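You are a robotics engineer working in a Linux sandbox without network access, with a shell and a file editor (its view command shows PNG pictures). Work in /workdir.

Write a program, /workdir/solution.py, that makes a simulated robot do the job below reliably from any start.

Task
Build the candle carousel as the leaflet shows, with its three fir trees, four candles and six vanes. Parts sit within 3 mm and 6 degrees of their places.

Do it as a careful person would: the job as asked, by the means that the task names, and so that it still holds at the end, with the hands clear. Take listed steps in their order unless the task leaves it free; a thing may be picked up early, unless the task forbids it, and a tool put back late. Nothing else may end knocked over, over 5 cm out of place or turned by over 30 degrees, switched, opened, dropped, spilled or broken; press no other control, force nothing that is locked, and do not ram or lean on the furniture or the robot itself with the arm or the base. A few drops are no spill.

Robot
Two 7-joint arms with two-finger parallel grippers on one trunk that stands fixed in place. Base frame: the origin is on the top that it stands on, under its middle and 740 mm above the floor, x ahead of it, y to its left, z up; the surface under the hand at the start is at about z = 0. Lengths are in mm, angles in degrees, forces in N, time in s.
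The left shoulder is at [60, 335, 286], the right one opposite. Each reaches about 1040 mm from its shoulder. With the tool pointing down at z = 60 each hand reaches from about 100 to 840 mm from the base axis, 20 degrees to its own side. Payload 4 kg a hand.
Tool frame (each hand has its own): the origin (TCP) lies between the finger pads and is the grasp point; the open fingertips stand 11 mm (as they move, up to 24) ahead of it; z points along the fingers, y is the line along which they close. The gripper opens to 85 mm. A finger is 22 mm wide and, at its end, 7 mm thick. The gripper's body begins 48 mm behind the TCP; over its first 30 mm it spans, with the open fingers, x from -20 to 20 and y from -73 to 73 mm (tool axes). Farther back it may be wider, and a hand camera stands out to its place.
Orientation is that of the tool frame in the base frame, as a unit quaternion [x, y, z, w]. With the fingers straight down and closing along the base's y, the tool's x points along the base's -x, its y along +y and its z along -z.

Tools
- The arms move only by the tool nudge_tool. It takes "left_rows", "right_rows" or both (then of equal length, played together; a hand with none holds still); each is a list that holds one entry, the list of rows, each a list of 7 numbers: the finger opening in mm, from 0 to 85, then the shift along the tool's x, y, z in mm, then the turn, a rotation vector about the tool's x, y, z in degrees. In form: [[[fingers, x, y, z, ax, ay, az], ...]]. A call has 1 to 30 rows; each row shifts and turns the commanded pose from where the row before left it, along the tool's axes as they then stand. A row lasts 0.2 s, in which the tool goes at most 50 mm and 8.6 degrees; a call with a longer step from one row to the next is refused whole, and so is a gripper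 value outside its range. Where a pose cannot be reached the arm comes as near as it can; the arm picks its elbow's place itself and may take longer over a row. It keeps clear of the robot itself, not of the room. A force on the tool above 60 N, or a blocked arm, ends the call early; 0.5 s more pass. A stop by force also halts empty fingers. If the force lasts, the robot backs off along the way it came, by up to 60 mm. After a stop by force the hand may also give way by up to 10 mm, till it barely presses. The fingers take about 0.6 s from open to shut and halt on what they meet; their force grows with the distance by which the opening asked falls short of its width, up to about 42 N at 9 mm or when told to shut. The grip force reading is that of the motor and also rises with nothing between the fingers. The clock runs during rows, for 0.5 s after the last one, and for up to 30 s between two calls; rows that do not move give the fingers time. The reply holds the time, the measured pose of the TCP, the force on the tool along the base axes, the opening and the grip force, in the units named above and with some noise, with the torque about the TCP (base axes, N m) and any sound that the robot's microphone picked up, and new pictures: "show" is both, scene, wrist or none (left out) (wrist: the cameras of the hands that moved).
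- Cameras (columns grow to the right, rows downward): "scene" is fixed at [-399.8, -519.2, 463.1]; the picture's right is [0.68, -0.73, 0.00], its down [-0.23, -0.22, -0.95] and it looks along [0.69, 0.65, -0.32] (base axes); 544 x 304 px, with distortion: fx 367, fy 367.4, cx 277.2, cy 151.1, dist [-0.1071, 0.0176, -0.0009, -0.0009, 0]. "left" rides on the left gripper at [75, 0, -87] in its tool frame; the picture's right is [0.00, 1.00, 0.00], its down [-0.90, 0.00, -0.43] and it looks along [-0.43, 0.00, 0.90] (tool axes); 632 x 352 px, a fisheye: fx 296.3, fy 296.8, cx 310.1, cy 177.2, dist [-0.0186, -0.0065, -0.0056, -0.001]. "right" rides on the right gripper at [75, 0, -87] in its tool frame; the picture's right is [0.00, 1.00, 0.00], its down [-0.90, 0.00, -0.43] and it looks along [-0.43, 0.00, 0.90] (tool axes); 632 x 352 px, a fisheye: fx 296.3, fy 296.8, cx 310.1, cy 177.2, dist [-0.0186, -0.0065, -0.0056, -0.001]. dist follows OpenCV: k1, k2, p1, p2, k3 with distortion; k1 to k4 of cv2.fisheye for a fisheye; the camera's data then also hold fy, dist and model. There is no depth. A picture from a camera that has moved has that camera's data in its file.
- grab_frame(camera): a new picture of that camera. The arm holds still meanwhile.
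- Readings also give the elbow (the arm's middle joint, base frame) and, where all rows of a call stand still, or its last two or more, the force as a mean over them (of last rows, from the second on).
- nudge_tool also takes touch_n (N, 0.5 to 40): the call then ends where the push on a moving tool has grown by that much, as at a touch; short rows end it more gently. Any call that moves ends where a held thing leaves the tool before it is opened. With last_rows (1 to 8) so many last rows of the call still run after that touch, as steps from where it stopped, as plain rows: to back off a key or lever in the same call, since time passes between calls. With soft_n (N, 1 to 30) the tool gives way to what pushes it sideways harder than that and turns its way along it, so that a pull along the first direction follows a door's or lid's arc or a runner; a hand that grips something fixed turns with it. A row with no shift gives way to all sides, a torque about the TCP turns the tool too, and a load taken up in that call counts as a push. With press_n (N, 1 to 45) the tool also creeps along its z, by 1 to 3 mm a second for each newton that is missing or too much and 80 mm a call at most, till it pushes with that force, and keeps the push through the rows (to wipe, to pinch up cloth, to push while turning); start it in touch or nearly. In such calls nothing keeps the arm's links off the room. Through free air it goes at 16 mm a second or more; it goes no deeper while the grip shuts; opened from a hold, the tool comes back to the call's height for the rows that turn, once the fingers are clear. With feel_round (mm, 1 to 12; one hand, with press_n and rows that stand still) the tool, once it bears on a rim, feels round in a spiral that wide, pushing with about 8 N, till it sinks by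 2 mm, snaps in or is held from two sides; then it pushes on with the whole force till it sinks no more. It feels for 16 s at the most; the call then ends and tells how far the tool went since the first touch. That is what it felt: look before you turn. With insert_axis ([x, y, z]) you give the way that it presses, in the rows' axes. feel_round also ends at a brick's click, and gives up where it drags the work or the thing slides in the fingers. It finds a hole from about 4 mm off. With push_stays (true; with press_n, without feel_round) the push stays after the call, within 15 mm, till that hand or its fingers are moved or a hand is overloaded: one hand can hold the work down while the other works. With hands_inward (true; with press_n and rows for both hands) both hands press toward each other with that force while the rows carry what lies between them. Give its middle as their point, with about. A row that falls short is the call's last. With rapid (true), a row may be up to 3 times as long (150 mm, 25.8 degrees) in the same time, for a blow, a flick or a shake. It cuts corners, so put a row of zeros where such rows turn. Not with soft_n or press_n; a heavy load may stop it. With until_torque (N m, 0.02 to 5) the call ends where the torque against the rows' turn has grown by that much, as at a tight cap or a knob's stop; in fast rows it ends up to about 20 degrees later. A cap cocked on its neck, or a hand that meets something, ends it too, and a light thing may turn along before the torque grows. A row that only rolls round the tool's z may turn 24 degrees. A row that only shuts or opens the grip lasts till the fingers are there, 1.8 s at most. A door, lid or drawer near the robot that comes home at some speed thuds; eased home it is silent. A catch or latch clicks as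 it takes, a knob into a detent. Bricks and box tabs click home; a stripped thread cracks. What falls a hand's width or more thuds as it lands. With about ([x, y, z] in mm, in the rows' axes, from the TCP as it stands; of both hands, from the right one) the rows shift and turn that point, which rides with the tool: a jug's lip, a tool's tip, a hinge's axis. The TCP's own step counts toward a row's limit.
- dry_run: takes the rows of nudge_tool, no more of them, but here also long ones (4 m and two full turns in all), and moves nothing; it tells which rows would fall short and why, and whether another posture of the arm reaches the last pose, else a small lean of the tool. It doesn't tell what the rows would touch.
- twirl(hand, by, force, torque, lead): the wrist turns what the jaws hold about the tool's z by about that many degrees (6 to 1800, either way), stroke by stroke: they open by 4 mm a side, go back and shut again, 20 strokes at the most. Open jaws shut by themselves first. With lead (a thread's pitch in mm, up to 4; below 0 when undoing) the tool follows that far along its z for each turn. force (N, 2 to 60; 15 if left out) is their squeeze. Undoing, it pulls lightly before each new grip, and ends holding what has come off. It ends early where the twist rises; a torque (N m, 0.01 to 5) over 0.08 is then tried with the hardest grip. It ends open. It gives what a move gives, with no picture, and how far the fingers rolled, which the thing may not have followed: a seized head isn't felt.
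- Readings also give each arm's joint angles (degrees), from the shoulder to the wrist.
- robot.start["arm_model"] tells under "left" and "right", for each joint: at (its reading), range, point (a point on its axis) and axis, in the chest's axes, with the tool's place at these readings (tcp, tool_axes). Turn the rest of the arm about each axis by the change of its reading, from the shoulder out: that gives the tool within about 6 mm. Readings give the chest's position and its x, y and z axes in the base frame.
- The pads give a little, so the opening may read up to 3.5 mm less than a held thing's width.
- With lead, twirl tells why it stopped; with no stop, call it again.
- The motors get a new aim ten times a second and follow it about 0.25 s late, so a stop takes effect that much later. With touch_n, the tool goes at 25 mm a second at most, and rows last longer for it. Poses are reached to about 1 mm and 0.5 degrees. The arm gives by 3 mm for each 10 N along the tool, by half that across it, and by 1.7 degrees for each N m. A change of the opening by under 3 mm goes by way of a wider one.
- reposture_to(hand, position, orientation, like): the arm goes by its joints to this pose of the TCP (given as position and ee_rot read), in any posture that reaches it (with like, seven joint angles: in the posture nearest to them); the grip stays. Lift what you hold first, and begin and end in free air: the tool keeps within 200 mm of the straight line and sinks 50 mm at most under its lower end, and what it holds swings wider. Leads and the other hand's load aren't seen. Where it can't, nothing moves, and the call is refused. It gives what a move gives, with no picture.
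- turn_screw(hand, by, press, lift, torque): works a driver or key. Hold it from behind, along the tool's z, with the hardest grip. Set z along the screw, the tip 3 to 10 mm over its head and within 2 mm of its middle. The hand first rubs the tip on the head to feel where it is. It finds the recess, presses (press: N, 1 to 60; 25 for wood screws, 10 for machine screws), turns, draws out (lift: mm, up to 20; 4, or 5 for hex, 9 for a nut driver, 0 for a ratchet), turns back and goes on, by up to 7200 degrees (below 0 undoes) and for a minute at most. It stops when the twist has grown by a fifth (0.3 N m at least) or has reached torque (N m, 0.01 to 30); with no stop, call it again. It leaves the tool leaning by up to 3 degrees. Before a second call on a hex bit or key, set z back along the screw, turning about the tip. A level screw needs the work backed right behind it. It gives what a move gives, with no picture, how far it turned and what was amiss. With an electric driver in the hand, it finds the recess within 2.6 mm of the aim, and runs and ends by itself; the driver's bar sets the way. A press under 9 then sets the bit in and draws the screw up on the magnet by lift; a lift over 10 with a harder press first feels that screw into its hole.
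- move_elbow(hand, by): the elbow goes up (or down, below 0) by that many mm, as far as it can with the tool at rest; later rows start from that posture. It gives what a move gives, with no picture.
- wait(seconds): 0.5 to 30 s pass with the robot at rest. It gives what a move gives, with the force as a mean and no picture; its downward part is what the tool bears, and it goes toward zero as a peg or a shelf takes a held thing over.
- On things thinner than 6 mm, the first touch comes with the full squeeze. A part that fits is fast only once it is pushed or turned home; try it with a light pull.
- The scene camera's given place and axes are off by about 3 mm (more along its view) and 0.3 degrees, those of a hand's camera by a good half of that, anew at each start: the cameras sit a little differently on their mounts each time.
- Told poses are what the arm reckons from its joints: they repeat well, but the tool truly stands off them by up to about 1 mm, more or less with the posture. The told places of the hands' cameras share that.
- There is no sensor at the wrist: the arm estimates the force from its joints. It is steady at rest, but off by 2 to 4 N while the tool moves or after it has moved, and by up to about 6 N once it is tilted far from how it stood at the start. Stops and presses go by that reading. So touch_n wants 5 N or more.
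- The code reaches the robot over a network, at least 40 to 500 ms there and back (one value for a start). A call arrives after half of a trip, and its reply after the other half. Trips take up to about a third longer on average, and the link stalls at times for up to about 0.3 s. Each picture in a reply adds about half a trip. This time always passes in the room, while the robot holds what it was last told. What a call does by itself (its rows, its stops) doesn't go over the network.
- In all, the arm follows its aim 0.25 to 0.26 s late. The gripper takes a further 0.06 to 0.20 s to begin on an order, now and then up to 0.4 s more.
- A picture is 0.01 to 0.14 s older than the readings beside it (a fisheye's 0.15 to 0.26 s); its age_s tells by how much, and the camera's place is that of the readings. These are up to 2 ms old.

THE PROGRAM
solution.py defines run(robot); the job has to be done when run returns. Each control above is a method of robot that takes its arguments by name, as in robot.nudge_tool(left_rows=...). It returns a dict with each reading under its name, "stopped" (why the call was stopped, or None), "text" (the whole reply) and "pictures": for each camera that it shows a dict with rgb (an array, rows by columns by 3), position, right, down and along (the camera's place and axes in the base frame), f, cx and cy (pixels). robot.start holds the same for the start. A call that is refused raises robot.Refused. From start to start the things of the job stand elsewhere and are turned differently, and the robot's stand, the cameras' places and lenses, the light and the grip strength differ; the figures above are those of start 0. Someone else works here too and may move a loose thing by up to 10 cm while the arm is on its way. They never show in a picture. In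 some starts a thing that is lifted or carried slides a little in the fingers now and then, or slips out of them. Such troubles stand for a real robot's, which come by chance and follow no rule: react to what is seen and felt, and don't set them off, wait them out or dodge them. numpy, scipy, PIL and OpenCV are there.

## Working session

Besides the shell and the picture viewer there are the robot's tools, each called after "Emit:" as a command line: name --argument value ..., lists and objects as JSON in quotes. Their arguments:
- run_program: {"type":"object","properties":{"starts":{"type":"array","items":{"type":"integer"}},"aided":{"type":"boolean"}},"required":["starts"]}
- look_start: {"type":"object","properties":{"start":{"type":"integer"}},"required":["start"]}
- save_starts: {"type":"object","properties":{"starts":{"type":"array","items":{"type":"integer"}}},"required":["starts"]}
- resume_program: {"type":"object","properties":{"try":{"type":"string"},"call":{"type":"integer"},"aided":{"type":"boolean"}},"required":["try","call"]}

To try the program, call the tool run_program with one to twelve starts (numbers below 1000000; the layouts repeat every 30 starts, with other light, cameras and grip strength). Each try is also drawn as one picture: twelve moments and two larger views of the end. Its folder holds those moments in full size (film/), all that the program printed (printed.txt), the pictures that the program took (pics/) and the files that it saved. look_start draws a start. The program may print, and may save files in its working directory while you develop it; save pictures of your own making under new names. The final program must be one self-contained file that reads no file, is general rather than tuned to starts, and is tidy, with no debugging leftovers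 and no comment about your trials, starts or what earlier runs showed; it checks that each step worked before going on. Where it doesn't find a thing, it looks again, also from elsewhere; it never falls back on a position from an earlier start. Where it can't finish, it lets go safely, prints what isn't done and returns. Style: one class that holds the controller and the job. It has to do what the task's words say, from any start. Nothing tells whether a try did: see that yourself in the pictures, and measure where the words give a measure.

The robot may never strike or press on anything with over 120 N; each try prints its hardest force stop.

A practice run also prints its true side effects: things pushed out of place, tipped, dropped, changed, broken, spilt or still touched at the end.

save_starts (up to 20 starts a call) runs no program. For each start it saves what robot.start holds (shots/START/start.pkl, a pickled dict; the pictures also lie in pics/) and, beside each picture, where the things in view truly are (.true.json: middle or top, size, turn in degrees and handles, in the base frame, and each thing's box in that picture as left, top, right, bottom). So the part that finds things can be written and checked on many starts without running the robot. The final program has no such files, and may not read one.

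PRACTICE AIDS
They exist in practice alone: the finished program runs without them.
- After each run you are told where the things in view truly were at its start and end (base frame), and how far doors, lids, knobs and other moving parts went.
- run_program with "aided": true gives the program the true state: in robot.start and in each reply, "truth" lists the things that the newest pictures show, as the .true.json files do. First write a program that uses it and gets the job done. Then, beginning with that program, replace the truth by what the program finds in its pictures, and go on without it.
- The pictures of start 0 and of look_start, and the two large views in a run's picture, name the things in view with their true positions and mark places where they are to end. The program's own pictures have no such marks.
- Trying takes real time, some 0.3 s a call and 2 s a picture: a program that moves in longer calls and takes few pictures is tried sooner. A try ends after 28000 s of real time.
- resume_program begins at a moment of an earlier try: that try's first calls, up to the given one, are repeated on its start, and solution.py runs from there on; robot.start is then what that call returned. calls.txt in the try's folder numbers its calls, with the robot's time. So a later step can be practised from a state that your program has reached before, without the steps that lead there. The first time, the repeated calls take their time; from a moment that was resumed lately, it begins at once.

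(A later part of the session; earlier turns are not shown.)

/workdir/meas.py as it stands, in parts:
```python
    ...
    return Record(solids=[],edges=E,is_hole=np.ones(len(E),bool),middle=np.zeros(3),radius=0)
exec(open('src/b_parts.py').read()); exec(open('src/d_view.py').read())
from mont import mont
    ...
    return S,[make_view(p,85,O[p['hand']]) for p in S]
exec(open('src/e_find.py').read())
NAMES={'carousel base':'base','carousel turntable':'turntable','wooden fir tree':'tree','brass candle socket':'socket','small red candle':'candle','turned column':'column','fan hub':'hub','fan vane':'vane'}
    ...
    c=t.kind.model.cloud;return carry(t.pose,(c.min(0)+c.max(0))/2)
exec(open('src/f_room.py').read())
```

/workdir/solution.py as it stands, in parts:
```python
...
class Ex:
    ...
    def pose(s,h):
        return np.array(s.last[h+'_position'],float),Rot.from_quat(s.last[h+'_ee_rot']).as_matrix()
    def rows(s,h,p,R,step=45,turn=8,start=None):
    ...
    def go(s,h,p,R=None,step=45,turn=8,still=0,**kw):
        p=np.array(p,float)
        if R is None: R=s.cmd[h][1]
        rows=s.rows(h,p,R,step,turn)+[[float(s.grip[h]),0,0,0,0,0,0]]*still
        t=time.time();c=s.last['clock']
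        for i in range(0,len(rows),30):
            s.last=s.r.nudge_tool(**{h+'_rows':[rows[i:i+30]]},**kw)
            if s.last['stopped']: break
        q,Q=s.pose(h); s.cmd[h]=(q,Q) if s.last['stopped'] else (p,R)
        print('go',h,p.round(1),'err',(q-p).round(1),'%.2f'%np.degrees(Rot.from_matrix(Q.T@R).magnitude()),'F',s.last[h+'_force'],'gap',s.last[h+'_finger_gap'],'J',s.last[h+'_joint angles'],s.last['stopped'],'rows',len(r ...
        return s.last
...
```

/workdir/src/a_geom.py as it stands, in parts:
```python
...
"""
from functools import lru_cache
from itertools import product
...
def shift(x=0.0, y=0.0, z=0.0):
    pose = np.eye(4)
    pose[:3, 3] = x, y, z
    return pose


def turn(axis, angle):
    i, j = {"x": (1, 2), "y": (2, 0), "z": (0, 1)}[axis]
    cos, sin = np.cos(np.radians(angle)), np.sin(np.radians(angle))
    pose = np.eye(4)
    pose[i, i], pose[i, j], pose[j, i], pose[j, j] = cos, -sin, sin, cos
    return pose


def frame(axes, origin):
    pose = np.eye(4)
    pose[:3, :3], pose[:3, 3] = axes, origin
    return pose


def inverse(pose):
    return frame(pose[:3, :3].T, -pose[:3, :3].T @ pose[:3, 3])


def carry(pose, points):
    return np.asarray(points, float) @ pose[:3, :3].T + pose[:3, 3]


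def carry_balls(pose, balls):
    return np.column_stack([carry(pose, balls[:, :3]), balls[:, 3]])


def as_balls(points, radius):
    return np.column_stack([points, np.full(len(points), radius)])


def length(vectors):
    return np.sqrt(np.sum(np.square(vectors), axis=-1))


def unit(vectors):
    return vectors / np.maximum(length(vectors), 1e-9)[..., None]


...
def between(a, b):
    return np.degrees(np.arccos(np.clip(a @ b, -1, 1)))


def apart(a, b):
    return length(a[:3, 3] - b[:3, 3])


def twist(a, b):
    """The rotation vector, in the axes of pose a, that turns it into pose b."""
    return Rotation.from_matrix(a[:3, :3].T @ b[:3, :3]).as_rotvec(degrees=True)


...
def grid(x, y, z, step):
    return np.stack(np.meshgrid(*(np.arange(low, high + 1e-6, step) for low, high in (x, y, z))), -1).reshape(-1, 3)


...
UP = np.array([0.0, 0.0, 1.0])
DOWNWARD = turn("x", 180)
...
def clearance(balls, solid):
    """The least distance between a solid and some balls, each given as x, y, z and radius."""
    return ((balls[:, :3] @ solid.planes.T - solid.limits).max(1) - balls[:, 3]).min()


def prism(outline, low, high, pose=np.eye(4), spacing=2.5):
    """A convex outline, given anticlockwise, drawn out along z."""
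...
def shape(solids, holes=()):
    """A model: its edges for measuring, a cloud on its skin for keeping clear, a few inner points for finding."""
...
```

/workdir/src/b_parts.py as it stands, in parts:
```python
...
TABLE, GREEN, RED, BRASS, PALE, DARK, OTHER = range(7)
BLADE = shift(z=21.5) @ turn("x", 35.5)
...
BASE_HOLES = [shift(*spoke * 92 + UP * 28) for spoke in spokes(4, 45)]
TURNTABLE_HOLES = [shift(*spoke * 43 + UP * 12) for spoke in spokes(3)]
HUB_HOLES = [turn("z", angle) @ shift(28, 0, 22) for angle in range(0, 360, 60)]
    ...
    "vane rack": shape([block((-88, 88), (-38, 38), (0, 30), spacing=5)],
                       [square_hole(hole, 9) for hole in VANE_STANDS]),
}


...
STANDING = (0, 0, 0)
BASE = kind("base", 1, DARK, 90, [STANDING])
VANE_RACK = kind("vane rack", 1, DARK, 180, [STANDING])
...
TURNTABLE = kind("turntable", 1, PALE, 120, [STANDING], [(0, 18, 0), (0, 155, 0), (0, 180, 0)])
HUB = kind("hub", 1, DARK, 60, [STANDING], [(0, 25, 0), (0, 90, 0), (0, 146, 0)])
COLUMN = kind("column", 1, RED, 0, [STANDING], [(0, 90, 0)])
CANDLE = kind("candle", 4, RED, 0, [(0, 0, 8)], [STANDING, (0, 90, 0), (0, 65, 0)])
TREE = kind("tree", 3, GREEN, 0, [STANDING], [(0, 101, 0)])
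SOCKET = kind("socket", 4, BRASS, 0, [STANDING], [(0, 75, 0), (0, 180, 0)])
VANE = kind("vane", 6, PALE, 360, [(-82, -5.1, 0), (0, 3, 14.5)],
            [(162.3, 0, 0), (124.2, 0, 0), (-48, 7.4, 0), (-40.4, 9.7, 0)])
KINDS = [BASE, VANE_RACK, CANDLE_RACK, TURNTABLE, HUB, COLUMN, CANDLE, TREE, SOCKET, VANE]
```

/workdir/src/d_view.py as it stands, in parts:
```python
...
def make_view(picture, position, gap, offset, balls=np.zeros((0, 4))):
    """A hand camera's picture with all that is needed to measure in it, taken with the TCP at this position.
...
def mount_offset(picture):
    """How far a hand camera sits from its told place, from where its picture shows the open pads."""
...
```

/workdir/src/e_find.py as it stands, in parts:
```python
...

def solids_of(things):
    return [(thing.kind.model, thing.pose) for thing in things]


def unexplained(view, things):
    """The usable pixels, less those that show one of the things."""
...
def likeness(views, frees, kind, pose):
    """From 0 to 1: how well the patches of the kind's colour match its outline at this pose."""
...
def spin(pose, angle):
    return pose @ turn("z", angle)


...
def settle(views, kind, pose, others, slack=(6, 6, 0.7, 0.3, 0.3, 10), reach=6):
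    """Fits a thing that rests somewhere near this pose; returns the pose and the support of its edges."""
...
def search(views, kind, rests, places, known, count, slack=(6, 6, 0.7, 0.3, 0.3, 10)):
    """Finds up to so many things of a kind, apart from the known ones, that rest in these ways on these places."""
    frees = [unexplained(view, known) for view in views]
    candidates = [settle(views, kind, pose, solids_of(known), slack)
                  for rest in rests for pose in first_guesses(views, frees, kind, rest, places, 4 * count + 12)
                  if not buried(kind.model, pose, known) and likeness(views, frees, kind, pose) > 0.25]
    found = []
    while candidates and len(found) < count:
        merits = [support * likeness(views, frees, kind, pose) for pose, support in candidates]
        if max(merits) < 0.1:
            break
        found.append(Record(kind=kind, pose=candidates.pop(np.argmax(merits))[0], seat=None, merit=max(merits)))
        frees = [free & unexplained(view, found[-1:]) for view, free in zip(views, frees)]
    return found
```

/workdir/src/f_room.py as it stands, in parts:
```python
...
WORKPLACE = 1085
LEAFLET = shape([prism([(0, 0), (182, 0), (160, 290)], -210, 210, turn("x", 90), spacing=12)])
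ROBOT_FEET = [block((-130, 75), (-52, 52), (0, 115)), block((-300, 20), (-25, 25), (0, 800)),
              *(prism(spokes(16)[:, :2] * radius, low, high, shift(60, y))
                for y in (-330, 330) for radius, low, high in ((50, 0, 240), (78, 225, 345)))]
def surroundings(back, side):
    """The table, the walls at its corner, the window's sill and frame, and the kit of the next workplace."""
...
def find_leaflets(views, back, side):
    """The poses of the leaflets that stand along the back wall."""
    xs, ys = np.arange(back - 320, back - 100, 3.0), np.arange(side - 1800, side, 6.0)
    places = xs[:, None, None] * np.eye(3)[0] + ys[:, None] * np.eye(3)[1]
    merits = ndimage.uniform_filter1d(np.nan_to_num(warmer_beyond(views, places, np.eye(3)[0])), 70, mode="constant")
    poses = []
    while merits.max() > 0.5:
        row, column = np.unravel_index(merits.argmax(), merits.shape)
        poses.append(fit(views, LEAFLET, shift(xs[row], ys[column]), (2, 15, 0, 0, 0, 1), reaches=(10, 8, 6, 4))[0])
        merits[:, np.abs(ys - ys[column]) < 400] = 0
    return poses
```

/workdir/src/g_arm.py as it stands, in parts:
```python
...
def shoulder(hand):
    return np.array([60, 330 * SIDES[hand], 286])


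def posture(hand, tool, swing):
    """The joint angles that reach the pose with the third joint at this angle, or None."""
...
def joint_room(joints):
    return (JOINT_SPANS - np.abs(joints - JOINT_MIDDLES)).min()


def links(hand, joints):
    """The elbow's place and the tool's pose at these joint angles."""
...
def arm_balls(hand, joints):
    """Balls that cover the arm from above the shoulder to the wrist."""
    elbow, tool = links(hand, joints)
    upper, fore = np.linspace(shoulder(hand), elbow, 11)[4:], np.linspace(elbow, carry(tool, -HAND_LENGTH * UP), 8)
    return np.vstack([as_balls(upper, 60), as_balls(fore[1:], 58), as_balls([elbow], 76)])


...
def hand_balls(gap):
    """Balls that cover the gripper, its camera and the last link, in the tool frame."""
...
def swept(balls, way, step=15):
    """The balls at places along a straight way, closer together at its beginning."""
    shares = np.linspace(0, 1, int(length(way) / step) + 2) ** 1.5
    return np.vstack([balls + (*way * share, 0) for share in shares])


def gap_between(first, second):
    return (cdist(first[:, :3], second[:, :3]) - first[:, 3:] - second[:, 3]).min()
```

```bash
cd /workdir; python3 - <<'E'
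s=open('src/f_room.py').read()
s=s.replace('LEAFLET = shape([prism([(0, 0), (182, 0), (160, 290)], -210, 210, turn("x", 90), spacing=12)])\n','')
s=s.replace('''    """The poses of the leaflets that''','''    """The leaflets that''').replace('    poses = []\n','    leaflets = []\n').replace('return poses','return leaflets')
s=s.replace('''        poses.append(fit(views, LEAFLET, shift(xs[row], ys[column]), (2, 15, 0, 0, 0, 1), reaches=(10, 8, 6, 4))[0])
''','''        pose, merit = fit(views, LEAFLET.model, shift(xs[row], ys[column]), (3, 15, 0, 0, 0, 1), reaches=(10, 8, 6, 4))
        leaflets.append(new_thing(LEAFLET, pose, merit))
''')
open('src/f_room.py','w').write(s)
s=open('src/e_find.py').read()
s=s.replace('Record(kind=kind, pose=candidates.pop(np.argmax(merits))[0], seat=None, merit=max(merits))','new_thing(kind, candidates.pop(np.argmax(merits))[0], max(merits))')
s=s.replace('def solids_of','''def new_thing(kind, pose, merit):
    return Record(kind=kind, pose=pose, merit=merit, seat=None, failures=0)


def solids_of''')
open('src/e_find.py','w').write(s)
s=open('src/b_parts.py').read()
s=s.replace('''VANE_STANDS]),
}''','''VANE_STANDS]),
    "leaflet": shape([prism([(0, 0), (182, 0), (160, 290)], -210, 210, turn("x", 90), spacing=12)]),
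}''')
s=s.replace('BASE = kind(','LEAFLET = kind("leaflet", 1, OTHER, 360, [STANDING])\nBASE = kind(')
open('src/b_parts.py','w').write(s)
E
cat > src/h_steps.py <<'E'
# ---------------------------------------------------------------- grips and steps
# A grip's pose is that of the tool in the part's frame. With some grips the part can be put in its place;
# the others only serve to pick it up and to pass it on.


def grip(pose, width, cost, places, play=18):
    return Record(pose=pose, width=width, opening=min(width + play, 85), cost=cost, places=places)


def across(height, width, depth, tilts=(0, 20, -20, 36, -36, 50, -50), best=0):
    """Grips that meet a round part's axis at this height, so far ahead of the TCP. Below 0 the camera is low."""
    return [grip(shift(z=height) @ DOWNWARD @ turn("y", tilt) @ shift(z=-depth), width, abs(tilt - best) / 12,
                 abs(tilt) < 60) for tilt in tilts]


def by_edge(pose, width):
    """Grips on a flat piece whose edge points along the pose's x."""
    return [grip(pose @ turn("y", -90) @ turn("z", side), width, 1, False, 22) for side in (90, -90)]


def by_bar(along, roll, width, cost):
    return [grip(shift(along, 0, 21.5) @ turn("x", roll) @ turn("z", side) @ DOWNWARD @ turn("y", tilt) @ shift(z=-20),
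                 width, cost + abs(tilt) / 12 + (side == 0) * (2 if roll == 0 else 0.3), roll == 0, 14)
            for side in (180, 0) for tilt in (0, 20, -20, 36, -36)]


def step(kind, parent, seats, depth, hover, lift, grips):
    """The seats are in the parent's frame, and so deep below their mouths. The part is aimed from hover above that."""
    return Record(kind=kind, parent=parent, seats=seats, depth=depth, hover=hover, lift=lift, grips=grips,
                  spins=[0] if kind.symmetry == 360 else range(0, 360, 30))


SIDEWAYS, FROM_BELOW = (90, -90), (180, 150, -150)
STEPS = [
    step(TURNTABLE, BASE, [shift(z=32.5)], 191.5, 90, 110,
         across(28, 28, 14, (-36, -44, 40, 0), -36) + by_edge(shift(60, 0, 6), 12)),
    step(TREE, TURNTABLE, [hole @ shift(z=-8.5) for hole in TURNTABLE_HOLES], 8.5, 50, 90,
         across(38, 26, 16) + across(8, 19, 18, SIDEWAYS + (120, -120))),
    step(SOCKET, BASE, [hole @ shift(z=-20) for hole in BASE_HOLES], 20, 50, 70,
         across(26, 30, 19.5) + across(8, 19, 19, SIDEWAYS + FROM_BELOW)),
    step(CANDLE, SOCKET, [shift(z=15)], 15, 50, 80,
         across(56, 14, 14) + across(16, 14, 19, SIDEWAYS)),
    step(COLUMN, BASE, [shift(z=66.5)], 157.5, 60, 80,
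         across(104, 32, 18) + across(55, 22, 14, (50, -50) + SIDEWAYS)),
    step(HUB, BASE, [shift(z=176.5)], 47.5, 125, 90,
         across(35, 22, 14) + by_edge(shift(40, 0, 11), 22)),
    step(VANE, HUB, [hole @ shift(z=-15.5) for hole in HUB_HOLES], 15.5, 25, 70,
         by_bar(12, 0, 12, 0) + by_edge(BLADE @ shift(100), 3)
         + [grip for roll in (90, 180, 270) for grip in by_bar(21, roll, 12, 0)]),
]


E
cat > src/i_job.py <<'E'
# ---------------------------------------------------------------- the job


class Setback(Exception):
    """Something did not go as planned."""


class Carousel:
    """Controls the robot, keeps track of the things on the table and builds the carousel."""

    def __init__(self, robot):
        self.robot = robot
        self.reading = robot.start
        self.aim = {hand: self.tool(hand) for hand in SIDES}
        self.opening = dict.fromkeys(SIDES, 85)
        self.held = dict.fromkeys(SIDES)
        self.way_out = dict.fromkeys(SIDES)
        self.offsets = {hand: mount_offset(robot.start["pictures"][hand]) for hand in SIDES}
        self.things = []
        self.chance = np.random.default_rng(0)
        self.set_walls(690, max(self.aim["left"][1, 3], shoulder("left")[1]) + 200)

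    # ------------------------------------------------------------ readings and plain moves

    def tool(self, hand):
        return frame(Rotation.from_quat(self.reading[f"{hand}_ee_rot"]).as_matrix(), self.reading[f"{hand}_position"])

    def joints(self, hand):
        return np.array(self.reading[f"{hand}_joint angles"], float)

    def gap(self, hand):
        return self.reading[f"{hand}_finger_gap"]

    def command(self, hand, goal, control, **arguments):
        """Calls one of the robot's controls and checks what came of it. Tells whether it ended at a touch."""
        try:
            self.reading = control(**arguments)
        except self.robot.Refused as refusal:
            raise Setback(f"a move of the {hand} hand was refused: {refusal}") from None
        stopped, tool = self.reading["stopped"] or "", self.tool(hand)
        touched = "as much as was asked" in stopped
        fell_short = not touched and (stopped or apart(tool, goal) > 8)
        if touched:
            way = unit(goal[:3, 3] - self.aim[hand][:3, 3])
            goal = shift(*way * (way @ (tool - goal)[:3, 3])) @ goal
        self.aim[hand] = tool if fell_short else goal
        for holder, held in self.held.items():
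            if held and (self.gap(holder) < 0.4 * held.width or holder == hand and "left the tool" in stopped):
                self.held[holder] = None
                raise Setback(f"the {held.thing.kind.name} left the {holder} hand")
            if held:
                held.thing.pose = self.tool(holder) @ inverse(held.pose)
        if fell_short:
            raise Setback(f"the {hand} hand did not get to its goal: {stopped}")
        return touched

    def glide(self, hand, goal, stride=30, rest=0, **options):
        """Moves the tool in a straight line, so many mm a row, and then rests for some rows."""
        while True:
            start = self.aim[hand]
            way, rotation = goal[:3, 3] - start[:3, 3], twist(start, goal)
            count = int(max(length(way) / stride, length(rotation) / 5)) + 1
            step = Rotation.from_rotvec(rotation / count, degrees=True).as_matrix()
            rows, pose = [], start
            for _ in range(min(count, 30 - rest)):
                rows.append([self.opening[hand], *way / count @ pose[:3, :3], *rotation / count])
                pose = frame(pose[:3, :3] @ step, pose[:3, 3] + way / count)
            rows += [[self.opening[hand]] + [0] * 6] * rest
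            options[f"{hand}_rows"] = [np.array(rows, float).tolist()]
            touched = self.command(hand, pose, self.robot.nudge_tool, **options)
            if touched or count <= 30 - rest:
                return touched

    def fingers(self, hand, opening):
        if opening != self.opening[hand]:
            self.opening[hand] = opening
            self.glide(hand, self.aim[hand], rest=1)

    def look(self, hand):
        self.glide(hand, self.aim[hand], show="wrist")
        other = OTHER_HAND[hand]
        balls = np.vstack([arm_balls(hand, self.joints(hand)), arm_balls(other, self.joints(other)),
                           carry_balls(self.tool(other), hand_balls(round(self.gap(other))))])
        return make_view(self.reading["pictures"][hand], self.tool(hand)[:3, 3], self.gap(hand), self.offsets[hand], balls)

    # ------------------------------------------------------------ keeping clear

    def set_walls(self, back, side):
        self.back, self.side = back, side
        self.fixtures = surroundings(back, side) + ROBOT_FEET

    def others(self, *things):
        return [thing for thing in self.things if all(thing is not other for other in things)]

    def clearances(self, balls, skip=None):
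        """How far the balls are from each fixture and from each thing that is not in a hand."""
        gaps = [clearance(balls, solid) for solid in self.fixtures]
        for thing in self.others(skip, *(held.thing for held in self.held.values() if held)):
            model = thing.kind.model
            near = balls[length(balls[:, :3] - carry(thing.pose, model.middle)) < model.radius + balls[:, 3] + 60]
            near = carry_balls(inverse(thing.pose), near)
            gaps.append(min(clearance(near, solid) for solid in model.solids) if len(near) else 60)
        return np.array(gaps)

    def body(self, hand, joints):
        """Balls that cover the arm, the hand and its load at these joint angles."""
        tool, held = links(hand, joints)[1], self.held[hand]
        load = [carry_balls(tool @ inverse(held.pose), held.thing.kind.model.balls)] if held else []
        return np.vstack([arm_balls(hand, joints), carry_balls(tool, hand_balls(round(self.gap(hand)))), *load])

    def stance(self, hand, tool, gaps, way=np.zeros(3), skip=None, margin=1.5):
        """How the arm can be at this pose with these finger gaps, and go out along the way with the last; or None."""
        outside = shift(*way) @ tool
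        for swing in (0, 30, -30):
            inner = posture(hand, tool, swing)
            outer = None if inner is None else posture(hand, outside, swing)
            if outer is None or np.abs(outer - inner).max() > 60:
                continue
            fingers = [carry_balls(tool, hand_balls(round(gap))) for gap in gaps]
            balls = np.vstack([*fingers[:-1], swept(fingers[-1], way), arm_balls(hand, inner), arm_balls(hand, outer)])
            room = self.clearances(balls, skip)
            if room.min() > margin:
                strain = np.exp(-min(joint_room(inner), joint_room(outer)) / 10) + abs(swing) / 30
                return Record(hand=hand, tool=tool, joints=inner, way=way, balls=balls,
                              outside=Record(tool=outside, joints=outer), cost=strain + 3 * np.exp(-room / 6).sum())
        return None

    def effort(self, stance):
        return stance.cost + np.abs(stance.outside.joints - self.joints(stance.hand)).max() / 200

    @staticmethod
    def exits(hand, stop):
        """The stop itself, and stops above it, behind it and nearer to the shoulder."""
        inward = unit((shoulder(hand) - stop.tool[:3, 3]) * (1, 1, 0))
        swing = np.clip(stop.joints[2], -30, 30)
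        tools = [shift(*UP * rise + aside) @ stop.tool for rise in (0, 50, 110, 190, 290)
                 for aside in (np.zeros(3), -70 * stop.tool[:3, 2], 110 * inward)][1:]
        stops = [Record(tool=tool, joints=posture(hand, tool, swing)) for tool in tools]
        return [stop] + [stop for stop in stops if stop.joints is not None]

    def route(self, hand, goal):
        """The stops of the shortest way by the joints that keeps clear of everything; or None."""
        other = self.body(OTHER_HAND[hand], self.joints(OTHER_HAND[hand]))

        @lru_cache(None)
        def room(first, second):
            count = int(np.abs(np.subtract(second, first) * (9, 10, 8, 9, 6, 6, 2.5)).max() / 12) + 2
            balls = np.vstack([self.body(hand, joints) for joints in np.linspace(first, second, count)])
            return np.append(self.clearances(balls), gap_between(balls, other) / 2)

        start = Record(tool=self.aim[hand], joints=self.joints(hand))
        at_start, at_goal = (room(tuple(stop.joints), tuple(stop.joints)) for stop in (start, goal))
        if at_goal[-1] < 3:
            return None
        needed = np.minimum(np.minimum(at_start, at_goal) - 2, 20)
        routes = [[start, up, down, goal] for up, down in product(self.exits(hand, start), self.exits(hand, goal))]
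        routes.sort(key=lambda stops: sum(apart(a.tool, b.tool) + 60 * (a is not b) for a, b in zip(stops, stops[1:])))
        for stops in routes:
            legs = [(a, b) for a, b in zip(stops, stops[1:]) if a is not b]
            if all((room(tuple(a.joints), tuple(b.joints)) > needed).all()
                   for a, b in sorted(legs, key=lambda leg: apart(leg[0].tool, leg[1].tool))):
                return [b for _, b in legs]
        return None

    def swing(self, hand, stop):
        """Goes to the stop by the joints, in pieces where the tool's way is strongly curved."""
        joints = (self.joints(hand) + stop.joints) / 2
        halfway = Record(tool=links(hand, joints)[1], joints=joints)
        start, middle, end = self.aim[hand][:3, 3], halfway.tool[:3, 3], stop.tool[:3, 3]
        if length(middle - (start + end) / 2) > 130 or middle[2] < min(start[2], end[2]) - 30:
            self.swing(hand, halfway)
        self.command(hand, stop.tool, partial(self.robot.reposture_to, hand=hand), position=end.tolist(),
                     orientation=Rotation.from_matrix(stop.tool[:3, :3]).as_quat().tolist(), like=stop.joints.tolist())

    def travel(self, hand, goal, detours=True):
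        stops = self.route(hand, goal)
        for parked in (OTHER_HAND[hand], hand):
            if stops is None and detours:
                self.park(parked)
                stops = self.route(hand, goal)
        if stops is None:
            raise Setback(f"there is no free way for the {hand} hand")
        for stop in stops:
            self.swing(hand, stop)

    def park(self, hand):
        for bearing in (60, 40, 20, 0):
            tool = shift(*shoulder(hand)) @ turn("z", SIDES[hand] * bearing) @ shift(260, 0, 150) @ DOWNWARD
            stance = self.stance(hand, tool, [85], margin=30)
            if stance:
                if apart(self.aim[hand], tool) > 5:
                    self.travel(hand, stance, detours=False)
                return

    def approach(self, stance):
        """Goes to the outer end of the stance's way, with the other arm well out of it."""
        other = OTHER_HAND[stance.hand]
        if gap_between(stance.balls, self.body(other, self.joints(other))) < 60:
            self.park(other)
        self.travel(stance.hand, stance.outside)

    def withdraw(self, hand):
        way, self.way_out[hand] = self.way_out[hand], None
        if way is not None:
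            self.glide(hand, shift(*way) @ self.aim[hand], 20)

    # ------------------------------------------------------------ finding things

    def overlook(self, x, y, facings=(90, 0, -90, 180), height=420):
        """A view straight down from about this place, with the camera on the first of these sides that will do."""
        place = shift(np.clip(x, 180, self.back - 230), min(y, self.side - 190), height)
        for hand, facing in product(sorted(SIDES, key=lambda hand: -y * SIDES[hand]), facings):
            stance = self.stance(hand, place @ turn("z", facing) @ DOWNWARD @ turn("y", 25), [85], margin=25)
            if stance and not self.held[hand]:
                self.park(OTHER_HAND[hand])
                self.travel(hand, stance)
                self.fingers(hand, 85)
                return [self.look(hand)]
        return []

    def survey(self):
        """Lifts the hands, goes along the table to find the walls, and then finds the things."""
        for hand in SIDES:
            self.glide(hand, shift(z=max(400 - self.aim[hand][2, 3], 0)) @ self.aim[hand])
        views, side, first = [], None, shoulder("left")[1]
        for y in np.arange(first, first + 800, 170):
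            self.set_walls(self.back, max(self.side, y + 200))
            views += self.overlook(370, y)
            side = find_wall(views, 1, (first + 100, y + 420), (100, 690))
            if side:
                break
        self.set_walls(self.back, side or self.side)
        if self.side - y > 280:
            views += self.overlook(370, self.side)
        for y in np.arange(first - 170, self.side - WORKPLACE - 90, -170):
            views += self.overlook(370, y)
        self.set_walls(find_wall(views, 0, (600, 900), (self.side - WORKPLACE, self.side)) or self.back, self.side)
        self.things = find_leaflets(views, self.back, self.side)
        places = grid((-40, self.back - 12), (self.side - WORKPLACE, self.side - 12), (0, 0), 3)
        for kind in KINDS:
            self.things += search(views, kind, kind.usual, places, self.things, kind.count)

    def all_of(self, kind):
        return [thing for thing in self.things if thing.kind is kind]

    def move(self, thing, pose):
        """Notes a thing's new pose; what sits on it goes along."""
        for other in self.things:
            if other.seat and other.seat.parent is thing:
                self.move(other, pose @ inverse(thing.pose) @ other.pose)
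        thing.pose = pose

    def locate(self, thing, views, slack=(6, 6, 1, 0.3, 0.3, 10)):
        """Finds a thing again, at or near its noted place; returns how far off that was."""
        kind, others = thing.kind, self.others(thing)
        pose, support = settle(views, kind, thing.pose, solids_of(others), slack, 12)
        merit = support * likeness(views, [unexplained(view, others) for view in views], kind, pose)
        if merit < 0.4:
            x, y = carry(thing.pose, kind.model.middle)[:2]
            places = grid((x - 130, x + 130), (y - 130, y + 130), (0, 0), 3)
            for found in search(views, kind, [thing.pose], places, others, 1, slack):
                if found.merit > merit + 0.05:
                    pose, merit = found.pose, found.merit
        thing.merit = merit
        if merit < 0.2:
            raise Setback(f"the {kind.name} is not where it was")
        change = length(carry(pose, kind.model.middle) - carry(thing.pose, kind.model.middle))
        self.move(thing, pose)
        return change

    def measure_grip(self, hand, views):
        """Finds out how the held part sits in the fingers."""
        held, tool = self.held[hand], views[0].tool
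        pose, held.thing.merit = fit(views, held.thing.kind.model, tool @ inverse(held.pose), (3, 0.7, 3, 1, 5, 1),
                                     axes=tool[:3, :3], reaches=(14, 10, 6, 4, 2, 2))
        held.thing.pose, held.pose = pose, inverse(pose) @ tool

    # ------------------------------------------------------------ choosing grips

    def free_seats(self, step):
        taken = [thing.seat for thing in self.all_of(step.kind) if thing.seat]
        return [Record(parent=parent, pose=pose) for parent in self.all_of(step.parent) for pose in step.seats
                if not any(seat.parent is parent and seat.pose is pose for seat in taken)]

    def placings(self, step, hand, grip):
        """The stances in which the hand can put the part into a free seat with this grip."""
        stances = []
        for seat, angle in product(self.free_seats(step) if grip.places else [], step.spins):
            stance = self.stance(hand, spin(seat.parent.pose @ seat.pose, angle) @ grip.pose,
                                 (grip.width, grip.width + 10), UP * (step.depth + step.hover), margin=0.5)
            if stance:
                stances.append(Record(seat=seat, angle=angle, **vars(stance)))
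        return stances

    def outlook(self, step, hand, grip):
        """A cost for what remains to be done once the hand has the part in this grip."""
        return min([stance.cost for stance in self.placings(step, hand, grip)], default=12 if grip.places else 18)

    def pickings(self, step, thing, hand, grip):
        """The stances in which the hand can take the resting part with this grip, a little higher where need be."""
        stances = []
        for angle in step.spins:
            tool = spin(thing.pose, angle) @ grip.pose
            tips = np.vstack([carry_balls(tool, hand_balls(gap)) for gap in (grip.width, grip.opening)])
            rise = max(carry(thing.pose, thing.kind.model.cloud)[:, 2].min(), 0) + 2 - (tips[:, 2] - tips[:, 3]).min()
            if rise < 6 and tool[2, 2] < -0.35:
                stances.append(self.stance(hand, shift(z=max(rise, 0)) @ tool, (grip.width, grip.opening),
                                           UP * step.lift, thing))
        return [stance for stance in stances if stance]

    def choose_pick(self, step, thing):
        best, least = None, np.inf
        for grip, hand in product(sorted(step.grips, key=lambda grip: grip.cost), SIDES):
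            stances = self.pickings(step, thing, hand, grip) if grip.cost < least else []
            to_come = self.outlook(step, hand, grip) if stances else np.inf
            for stance in stances:
                lean = between(stance.tool[:3, 2], -UP) / 40
                cost = grip.cost + lean + self.effort(stance) + to_come + self.chance.uniform(0, thing.failures)
                if cost < least:
                    best, least = (grip, stance), cost
        if best is None:
            raise Setback(f"no hand can get at the {thing.kind.name}")
        return best

    # ------------------------------------------------------------ handling parts

    def take(self, hand, thing, grip, tool, way):
        """Comes in against the way, shuts the fingers and checks that they have the part."""
        self.glide(hand, shift(*way) @ tool)
        self.way_out[hand] = way
        if self.glide(hand, tool, 5, touch_n=9) and apart(self.tool(hand), tool) > 3:
            raise Setback(f"the {hand} hand met something on its way to the {thing.kind.name}")
        self.fingers(hand, 0)
        if not 0.5 * grip.width < self.gap(hand) < grip.width + 3:
            self.fingers(hand, grip.opening)
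            raise Setback(f"the {hand} hand did not get hold of the {thing.kind.name}")
        self.held[hand] = Record(thing=thing, pose=inverse(thing.pose) @ tool, width=self.gap(hand), places=grip.places)

    def let_go(self, hand, play=10):
        held, self.held[hand] = self.held[hand], None
        self.fingers(hand, min(held.width + play, 85))

    def pick(self, step, thing):
        for _ in range(4):
            grip, stance = self.choose_pick(step, thing)
            hand, noted = stance.hand, thing.pose
            self.approach(stance)
            self.fingers(hand, grip.opening)
            if self.locate(thing, [self.look(hand)]) < 10:
                nearest = min(self.pickings(step, thing, hand, grip), default=None,
                              key=lambda other: length(twist(other.tool, stance.tool)))
                if nearest and length(twist(nearest.tool, stance.tool)) < 12:
                    self.take(hand, thing, grip, nearest.tool, nearest.way)
                    self.withdraw(hand)
                    return
        raise Setback(f"no grip on the {thing.kind.name} was settled on")

    def meeting(self, giver, grip, pose):
        """Stances for both hands, leaning apart and low over free table, in which the taker gets this grip."""
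        held, taker = self.held[giver], OTHER_HAND[giver]
        poses = {giver: held.pose, taker: pose}
        left, right = poses["left"], poses["right"]
        sideways = unit(right[:3, 2] - left[:3, 2])
        ahead = unit(np.cross(left[:3, 2] + right[:3, 2] - 0.1 * left[:3, 0] * (left[:3, 2] @ right[:3, 2] < -0.99), sideways))
        level = inverse(frame(np.array([ahead, sideways, np.cross(ahead, sideways)]).T, held.thing.kind.model.middle))
        places = []
        for spot in grid((200, 480), (-300, 420), (0, 0), 70):
            crowding = np.exp(-np.maximum(self.clearances(as_balls([spot], 60))[1:], -20) / 25).sum()
            places += [(crowding + height / 80, shift(*spot + UP * height)) for height in (90, 150, 230, 340)]
        turns = [((abs(yaw) + 2 * abs(lean) + min(2 * abs(roll), 120)) / 90, turn("z", yaw) @ turn("x", lean) @ turn("y", roll))
                 for yaw, lean, roll in product((0, 35, -35), (0, 30, -30), (0, 40, -40, 90, -90, 180))]
        best, least = None, np.inf
        for (first, place), (second, rotation) in sorted(product(places, turns), key=lambda pair: pair[0][0] + pair[1][0]):
            if first + second + 0.3 > least:
                break
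            part = place @ rotation @ level
            if any(posture(hand, part @ poses[hand], 0) is None for hand in SIDES):
                continue
            giving = self.stance(giver, part @ held.pose, [held.width + 16], -60 * (part @ held.pose)[:3, 2], margin=15)
            taking = giving and self.stance(taker, part @ pose, [grip.opening], -60 * (part @ pose)[:3, 2], margin=15)
            if not taking:
                continue
            cost = first + second + self.effort(giving) + self.effort(taking)
            if (cost < least and gap_between(giving.balls, taking.balls) > 1
                    and gap_between(arm_balls(giver, giving.joints), arm_balls(taker, taking.joints)) > 30
                    and self.clearances(carry_balls(part, held.thing.kind.model.balls)).min() > 20):
                best, least = (giving, taking), cost
        return best

    def hand_over(self, step, giver):
        """Passes the part to the other hand, in the grip that brings it nearest to its seat."""
        held, taker = self.held[giver], OTHER_HAND[giver]
        in_the_way = np.vstack([carry_balls(held.pose, hand_balls(round(held.width + play))) for play in (0, 16)])
        options = []
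        for grip in step.grips:
            fingers = np.vstack([hand_balls(grip.width), swept(hand_balls(grip.opening), -60 * UP)])
            poses = [turn("z", angle) @ grip.pose for angle in step.spins]
            gaps = [gap_between(in_the_way, carry_balls(pose, fingers)) for pose in poses]
            to_come = self.outlook(step, taker, grip) if max(gaps) > 3 else np.inf
            options += [(to_come + grip.cost + 20 / gap, grip, pose) for gap, pose in zip(gaps, poses) if gap > 3]
        for _, grip, pose in sorted(options, key=lambda option: option[0])[:8]:
            stances = self.meeting(giver, grip, pose)
            if stances:
                break
        else:
            raise Setback(f"the {held.thing.kind.name} cannot be passed to the {taker} hand")
        giving, taking = stances
        self.travel(giver, giving)
        self.travel(taker, taking.outside, detours=False)
        self.fingers(taker, grip.opening)
        self.measure_grip(giver, [self.look(giver)])
        seen, _ = fit([self.look(taker)], held.thing.kind.model, held.thing.pose, (2, 2, 2, 1, 1, 1), reaches=(10, 6, 4, 2))
        self.take(taker, held.thing, grip, seen @ pose, taking.way)
        self.held[taker].pose, self.way_out[taker], self.way_out[giver] = pose, None, giving.way
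        self.let_go(giver, 16)
        self.withdraw(giver)

    def set_down(self, step, hand):
        """Stands the held part on a free spot from which a hand can put it in; tells whether there is one."""
        held = self.held[hand]
        kind, middle = held.thing.kind, self.all_of(BASE)[0].pose[:3, 3]
        spots = [spot for spot in grid((180, 500), (-300, 500), (0, 0), 30)
                 if self.clearances(as_balls([spot], kind.model.radius))[1:].min() > 25]
        takers = [(other, grip) for grip in step.grips[:3] for other in SIDES if self.placings(step, other, grip)]
        for spot in sorted(spots, key=lambda spot: length(spot - middle * (1, 0.5, 0))):
            standing = new_thing(kind, shift(*spot), 1)
            stances = [self.stance(hand, spin(standing.pose, angle) @ held.pose, (held.width, held.width + 16),
                                   UP * step.lift) for angle in step.spins]
            if any(stances) and any(self.pickings(step, standing, other, grip) for other, grip in takers):
                stance = min(filter(None, stances), key=self.effort)
                pose = stance.tool @ inverse(held.pose)
                self.approach(stance)
                self.measure_grip(hand, [self.look(hand)])
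                self.way_out[hand] = stance.way
                self.glide(hand, shift(z=12) @ pose @ held.pose)
                self.glide(hand, shift(z=-4) @ pose @ held.pose, 2, touch_n=6)
                self.let_go(hand, 16)
                held.thing.pose = pose
                self.withdraw(hand)
                return True
        return False

    def lower_into(self, hand, goal, depth):
        """Lowers the held part by touch, trying around the aim while it lands on the rim."""
        along, aside = np.cross(goal[:3, 1], UP), goal[:3, 1]
        offsets = sorted(product(np.arange(-2.1, 2.2, 0.7), repeat=2), key=lambda offset: np.hypot(offset[0], 1.5 * offset[1]))
        for x, y in offsets[:25]:
            aim = shift(*x * along + y * aside) @ goal
            self.glide(hand, shift(z=depth + 4) @ aim, 15)
            if not self.glide(hand, shift(z=depth - 7) @ aim, 1.5, touch_n=7):
                self.glide(hand, shift(z=-5) @ aim, 5 if depth > 30 else 2, touch_n=12)
            height = self.tool(hand)[2, 3] - goal[2, 3]
            if height < depth - 4:
                return height
            self.glide(hand, shift(z=4) @ self.aim[hand])
        raise Setback("the part does not go in")

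    def put_in(self, step, stance):
        hand, seat = stance.hand, stance.seat
        held = self.held[hand]
        self.approach(stance)
        view = self.look(hand)
        self.measure_grip(hand, [view])
        if self.locate(seat.parent, [view]) > 10:
            return
        pose = spin(seat.parent.pose @ seat.pose, stance.angle)
        self.way_out[hand] = stance.way
        self.lower_into(hand, pose @ held.pose, step.depth)
        self.let_go(hand)
        held.thing.pose, held.thing.seat = pose, seat
        self.withdraw(hand)
        self.locate(held.thing, [self.look(hand)], (2, 2, 3, 2, 2, 10))

    def advance(self, step):
        """Takes the next action toward filling one of the step's seats."""
        hand = next((hand for hand in SIDES if self.held[hand]), None)
        if hand is None:
            base = self.all_of(BASE)[0]
            loose = [thing for thing in self.all_of(step.kind) if not thing.seat]
            if not loose:
                raise Setback(f"a {step.kind.name} is missing")
            self.pick(step, min(loose, key=lambda thing: (thing.failures, apart(thing.pose, base.pose))))
            return
        self.measure_grip(hand, [self.look(hand)])
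        stances = self.placings(step, hand, self.held[hand])
        if stances:
            self.put_in(step, min(stances, key=self.effort))
        elif not (self.held[hand].places and step.kind is not VANE and self.set_down(step, hand)):
            self.hand_over(step, hand)

    def build(self):
        self.survey()
        setbacks = 0
        for step in STEPS:
            while self.free_seats(step) and setbacks < 3:
                try:
                    self.advance(step)
                except Setback as setback:
                    print(setback)
                    setbacks += 1
                    for hand in SIDES:
                        self.withdraw(hand)
        for hand in SIDES:
            self.park(hand)


def run(robot):
    Carousel(robot).build()
E
sed -i 's/from functools import lru_cache/from functools import lru_cache, partial/' src/a_geom.py
cat > shim.py <<'E'


# ======== development shim
import pickle, time, builtins, traceback
np.set_printoptions(suppress=True, linewidth=200, precision=1)
_log = open('log.txt', 'w')
def log(*a): builtins.print(*a, file=_log, flush=True)
def print(*a): log('!!', *a)
def P(T): return '%s %s' % (T[:3, 3], Rotation.from_matrix(T[:3, :3]).as_euler('ZYX', degrees=True))
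class Logged(Carousel):
    calls = 0; depth = 0
    def __init__(s, robot):
        s.shots = open('views.pkl', 'wb'); s.t0 = time.time(); super().__init__(robot); log('offsets', s.offsets)
    def command(s, hand, goal, control, **a):
        s.calls += 1
        try: return super().command(hand, goal, control, **a)
        finally:
            r = s.reading
            if 'show' not in a: log('  c%d %.0fs' % (s.calls, r['clock']), hand[0], 'rep' if 'like' in a else 'gl', {k: v for k, v in a.items() if k.endswith('_n')} or '', goal[:3, 3], 'err', (s.tool(hand) - goal)[:3, 3], 'F', np.array(r[hand + '_force']), 'gap', s.gap(hand), (r['stopped'] or '')[:14] + (r['stopped'] or '')[30:62], ('dq %.0f' % abs(s.joints(hand) - a['like']).max()) if 'like' in a else '')
    def look(s, hand):
        v = super().look(hand); v.call = s.calls
        d = {k: x for k, x in vars(v).items() if k not in ('image', 'colours', 'warmth', 'usable')}
        d.update(hand=hand, png=cv2.imencode('.png', np.dstack([v.image.astype(np.uint8), v.usable]))[1], things=[(t.kind.name, t.pose, t.seat is not None) for t in s.things], truth=s.reading.get('truth'), walls=(s.back, s.side), gap=s.gap(hand), held={h: x and (x.thing.kind.name, x.pose) for h, x in s.held.items()})
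        pickle.dump(d, s.shots); s.shots.flush(); log('  c%d look' % s.calls, hand[0]); return v
    def locate(s, t, views, *a, **k):
        p = t.pose
        try: return super().locate(t, views, *a, **k)
        finally: log(' locate', t.kind.name, 'merit %.2f' % t.merit, P(t.pose), 'd', (t.pose - p)[:3, 3], twist(p, t.pose))
    def measure_grip(s, h, *a, **k):
        H = s.held[h]; p = inverse(H.pose)
        try: return super().measure_grip(h, *a, **k)
        finally: q = inverse(H.pose); log(' grip', H.thing.kind.name, 'merit %.2f' % H.thing.merit, 'at', q[:3, 3], 'd', (q - p)[:3, 3], p[:3, :3] @ twist(p, q))
    def survey(s):
        super().survey(); log('walls', s.back, s.side)
        for t in s.things: log(' found', t.kind.name, '%.2f' % t.merit, P(t.pose))
    def choose_pick(s, step, t):
        t0 = time.process_time(); g, st = r = super().choose_pick(step, t); log('PICK', t.kind.name, t.pose[:3, 3], st.hand, 'grip', [x is g for x in step.grips].index(True), P(st.tool), 'cost %.1f' % st.cost, 'cpu %.1f' % (time.process_time() - t0)); return r
    def put_in(s, step, st): log('PUT', step.kind.name, st.hand, P(st.tool), 'cost %.1f' % st.cost); return super().put_in(step, st)
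    def set_down(s, *a, **k): log('SETDOWN'); return super().set_down(*a, **k)
    def meeting(s, *a):
        t0 = time.process_time(); r = super().meeting(*a); log('MEET', a[0], r and [P(x.tool) for x in r], 'cpu %.1f' % (time.process_time() - t0)); return r
    def lower_into(s, h, *a):
        c = s.calls; n = s.held[h].thing.kind.name; r = super().lower_into(h, *a); log(' LOWERED', n, 'height', r and round(r, 1), 'calls', s.calls - c, 'off', (s.tool(h) - a[0])[:3, 3] @ np.array([np.cross(a[0][:3, 1], UP), a[0][:3, 1]]).T); return r
def run(robot):
    c = Logged(robot)
    try: c.build()
    except BaseException: log('!!', traceback.format_exc()); raise
    finally: log('END %.0f s sim, %.0f s real, %d calls' % (c.reading['clock'], time.time() - c.t0, c.calls))
E
cat > build.sh <<'E'
#!/bin/sh
cd /workdir; cat src/[a-z]_*.py > solution.py
[ "$1" = final ] || cat shim.py >> solution.py
E
chmod +x build.sh; ./build.sh
cat > mock.py <<'E'
import sys,os,glob
src=open('/workdir/solution.py').read(); os.makedirs('/tmp/mock%s'%sys.argv[1],exist_ok=True); os.chdir('/tmp/mock%s'%sys.argv[1]); exec(src)
class Fake:
    class Refused(Exception): pass
    def __init__(s,n): s.start=pickle.load(open(f'/workdir/shots/{n}/start.pkl','rb')); s.r=dict(s.start); s.T={h:frame(Rotation.from_quat(s.r[h+'_ee_rot']).as_matrix(),s.r[h+'_position']) for h in SIDES}
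    def put(s,h,T,q):
        s.T[h]=T; s.r=dict(s.r); s.r[h+'_position']=T[:3,3]; s.r[h+'_ee_rot']=Rotation.from_matrix(T[:3,:3]).as_quat()
        if q is not None: s.r[h+'_joint angles']=q
        return s.r
    def reposture_to(s,hand,position,orientation,like):
        s.r['clock']+=1+abs(np.subtract(like,s.r[hand+'_joint angles'])).max()/20
        return s.put(hand,frame(Rotation.from_quat(orientation).as_matrix(),position),like)
    def nudge_tool(s,**a):
        h='left' if 'left_rows' in a else 'right';T=s.T[h]
        for r in a[h+'_rows'][0]: T=T@frame(Rotation.from_rotvec(r[4:],degrees=True).as_matrix(),r[1:4]); s.r['clock']+=.2
        s.r['clock']+=.7; s.r[h+'_finger_gap']=r[0] or s.width[h]
        return s.put(h,T,posture(h,T,s.r[h+'_joint angles'][2]) if s.r[h+'_joint angles'][1]>-40 else None)
class Mock(Logged):
    def look(s,h): return Record(tool=s.tool(h))
    def locate(s,*a,**k): return 0
    def measure_grip(s,*a,**k): pass
    def take(s,h,t,g,*a): s.robot.width[h]=g.width; return super().take(h,t,g,*a)
    def lower_into(s,h,goal,*a): s.glide(h,goal,4)
n=sys.argv[1]; F=pickle.load(open(glob.glob(f'/workdir/runs/007_start{n}/found.pkl')[0],'rb'))
base=F[0][1]; W={0:743,10:545,12:542,16:845,18:1046,21:695,24:548,26:1142,29:695,5:944,8:542,9:692}[int(n)]; B=696 if n in('21','29') else 750
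def find_wall(v,axis,across,along): return B if axis==0 else (W if W<across[1] else None)
def find_leaflets(v,b,s): return [new_thing(LEAFLET,shift(b-202,s-y),1) for y in(598,1473)]
def search(v,k,*a): return [new_thing(k,p,1) for m,p in F if m==k.name]
def fit(v,m,pose,*a,**k): return pose,1
r=Fake(n); r.width={}; c=Mock(r)
try: c.build()
except Exception: log('!!',traceback.format_exc())
log('END %.0f s sim, %.0f s real, %d calls' % (c.reading['clock'], time.time() - c.t0, c.calls))
E
export OMP_NUM_THREADS=1 OPENBLAS_NUM_THREADS=1; time python3 mock.py 0; grep -v "^ " /tmp/mock0/log.txt | cut -c1-170 | head -70
```

```text
offsets {'left': array([-0., -0., -0.]), 'right': array([-0., -0., -0.])}
walls 750 743
PICK turntable [457.3 -90.4   1.4] right grip 0 [457.  -82.3  40.7] [  92.8   35.9 -179.8] cost 0.9 cpu 0.5
!! there is no free way for the right hand
PICK turntable [457.3 -90.4   1.4] right grip 0 [457.8 -98.7  40.7] [-87.4  36.1 179.8] cost 0.8 cpu 0.5
PUT turntable right [384.  173.6  72. ] [-60.5  36.1 179.9] cost 1.7
PICK tree [ 343.7 -101.9    1. ] left grip 2 [339.1 -99.1  54. ] [ 150.    20.  -179.9] cost 0.4 cpu 1.5
PUT tree left [401.2 137.8  89.1] [-90.5  20.1 179.9] cost 0.8
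PICK tree [ 413.9 -297.9    1.9] right grip 2 [ 414.1 -292.6   55. ] [  90.1   19.8 -179.8] cost 0.3 cpu 0.9
PUT tree right [331.5 181.1  89.3] [179.5  19.9 179.9] cost 1.1
PICK tree [ 568.4 -279.3    0.4] left grip 2 [ 568.3 -273.9   53.4] [ 90.   19.9 179.9] cost 0.6 cpu 0.7
!! there is no free way for the left hand
PICK tree [ 568.4 -279.3    0.4] left grip 2 [ 568.3 -273.9   53.4] [ 90.   19.9 179.9] cost 0.6 cpu 0.6
!! there is no free way for the left hand
END 169 s sim, 10 s real, 55 calls
real	0m10.114s
user	0m9.991s
sys	0m0.052s
```

```bash
cd /workdir; python3 - <<'E'
s=open('shim.py').read()
s=s.replace('''    def set_down(''','''    def route(s, h, g):
        r = super().route(h, g)
        if r is None:
            B = np.vstack([s.body(h, q) for q in np.linspace(s.joints(h), g.joints, 30)]); c = s.clearances(B); o = s.body(OTHER_HAND[h], s.joints(OTHER_HAND[h]))
            log(' noroute', h, s.joints(h), g.joints, [(i, round(c[i])) for i in np.flatnonzero(c < 20).tolist()], 'arm %.0f goal %.0f' % (gap_between(B, o), gap_between(s.body(h, g.joints), o)))
        return r
    def set_down(''')
open('shim.py','w').write(s)
E
./build.sh; export OMP_NUM_THREADS=1 OPENBLAS_NUM_THREADS=1; python3 mock.py 0; grep -B2 -A2 "noroute" /tmp/mock0/log.txt | cut -c1-200 | head -30
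```

```text
 found vane 1.00 [264.9 362.5   3.1] [-33.5  -4.9 -82. ]
PICK turntable [457.3 -90.4   1.4] right grip 0 [457.  -82.3  40.7] [  92.8   35.9 -179.8] cost 0.9 cpu 0.5
 noroute right [-25.9   4.1   0.   86.8 -22.7  99.8 114.2] [47.8 47.9  0.  74.  24.4 85.7 37. ] [(9, 6)] arm 318 goal 318
 noroute right [-25.9   4.1   0.   86.8 -22.7  99.8 114.2] [47.8 47.9  0.  74.  24.4 85.7 37. ] [(9, 6)] arm 318 goal 318
  c13 48s r rep  [ 190.  -555.2  436. ] err [0. 0. 0.] F [0. 0. 0.] gap 85.0  dq 0
 noroute right [-60.   -7.    0.   89.4   0.   97.7  -0. ] [47.8 47.9  0.  74.  24.4 85.7 37. ] [(9, 6)] arm 318 goal 318
!! there is no free way for the right hand
PICK turntable [457.3 -90.4   1.4] right grip 0 [457.8 -98.7  40.7] [-87.4  36.1 179.8] cost 0.8 cpu 0.5
--
  c25 87s r gl  [384.  173.6 353.5] err [0. 0. 0.] F [0. 0. 0.] gap 38.0  
PICK tree [ 343.7 -101.9    1. ] left grip 2 [339.1 -99.1  54. ] [ 150.    20.  -179.9] cost 0.4 cpu 1.4
 noroute left [-60.   -7.    0.   89.4  -0.   97.7   0. ] [ 63.4  28.1   0.  107.   22.   29.9 128.8] [] arm -70 goal 89
  c26 90s r rep  [ 490.4 -308.9  405. ] err [0. 0. 0.] F [0. 0. 0.] gap 38.0  dq 0
  c27 94s r rep  [ 190.  -555.2  436. ] err [0. 0. 0.] F [0. 0. 0.] gap 38.0  dq 0
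--
  c54 165s r rep  [ 442.4 -345.3  324.7] err [0. 0. 0.] F [0. 0. 0.] gap 36.0  dq 0
  c55 169s r rep  [ 190.  -555.2  436. ] err [0. 0. 0.] F [0. 0. 0.] gap 36.0  dq 0
 noroute left [-60.   -7.    0.   89.4  -0.   97.7   0. ] [  44.5   70.9    0.    17.1  -14.3   78.1 -133.2] [(1, -17), (11, 2), (12, -13)] arm 333 goal 333
 noroute left [-60.   -7.    0.   89.4  -0.   97.7   0. ] [  44.5   70.9    0.    17.1  -14.3   78.1 -133.2] [(1, -17), (11, 2), (12, -13)] arm 333 goal 333
 noroute left [-60.   -7.    0.   89.4  -0.   97.7   0. ] [  44.5   70.9    0.    17.1  -14.3   78.1 -133.2] [(1, -17), (11, 2), (12, -13)] arm 333 goal 333
!! there is no free way for the left hand
PICK tree [ 568.4 -279.3    0.4] left grip 2 [ 568.3 -273.9   53.4] [ 90.   19.9 179.9] cost 0.6 cpu 0.6
 noroute left [-60.   -7.    0.   89.4  -0.   97.7   0. ] [  44.5   70.9    0.    17.1  -14.3   78.1 -133.2] [(1, -17), (11, 2), (12, -13)] arm 333 goal 333
 noroute left [-60.   -7.    0.   89.4  -0.   97.7   0. ] [  44.5   70.9    0.    17.1  -14.3   78.1 -133.2] [(1, -17), (11, 2), (12, -13)] arm 333 goal 333
 noroute left [-60.   -7.    0.   89.4  -0.   97.7   0. ] [  44.5   70.9    0.    17.1  -14.3   78.1 -133.2] [(1, -17), (11, 2), (12, -13)] arm 333 goal 333
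!! there is no free way for the left hand
END 169 s sim, 9 s real, 55 calls
```

```bash
cd /workdir; cat > ed.py <<'E'
def rep(f,*pairs):
    p='/workdir/'+(f if '.' in f else [x for x in __import__('glob').glob('src/%s_*.py'%f)][0]); s=open(p).read()
    for a,b in zip(pairs[::2],pairs[1::2]):
        assert s.count(a)==1,(s.count(a),a)
        s=s.replace(a,b)
    open(p,'w').write(s)
def method(f,name,new):
    import re
    p='/workdir/'+(f if '.' in f else __import__('glob').glob('src/%s_*.py'%f)[0]); s=open(p).read()
    m=re.search(r'^( *)def %s\(.*?(?=\n+(?: {0,%s}\S|\Z))'%(name,len(re.search(r'^( *)def %s\('%name,s,re.M).group(1))),s,re.M|re.S)
    s=s[:m.start()]+new.strip('\n')+s[m.end():]; open(p,'w').write(s)
E
python3 - <<'E'
from ed import *
rep('g','elbow, 11)[4:]','elbow, 11)[5:]')
rep('i','''+ abs(swing) / 30
''','''+ abs(swing) / 30
                strain += max(-SIDES[hand] * tool[1, 3], 0) / 150
''','110 * inward)][1:]','100 * inward, 220 * inward)][1:]')
E
./build.sh; cat > mockall.sh <<'E'
export OMP_NUM_THREADS=1 OPENBLAS_NUM_THREADS=1; cd /workdir
echo 0 5 8 9 10 12 16 18 21 24 26 29 | xargs -n1 -P2 python3 mock.py
for n in 0 5 8 9 10 12 16 18 21 24 26 29; do echo "== $n: put $(grep -c ^PUT /tmp/mock$n/log.txt) setdown $(grep -c ^SETD /tmp/mock$n/log.txt) meet $(grep -c ^MEET /tmp/mock$n/log.txt) $(tail -1 /tmp/mock$n/log.txt)"; grep '^!!' /tmp/mock$n/log.txt | uniq -c; done
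E
time sh mockall.sh
```

```text
Still running in the background as job /tmp/bash_jobs.1000/4e9698c48125 (pid 2784).
```

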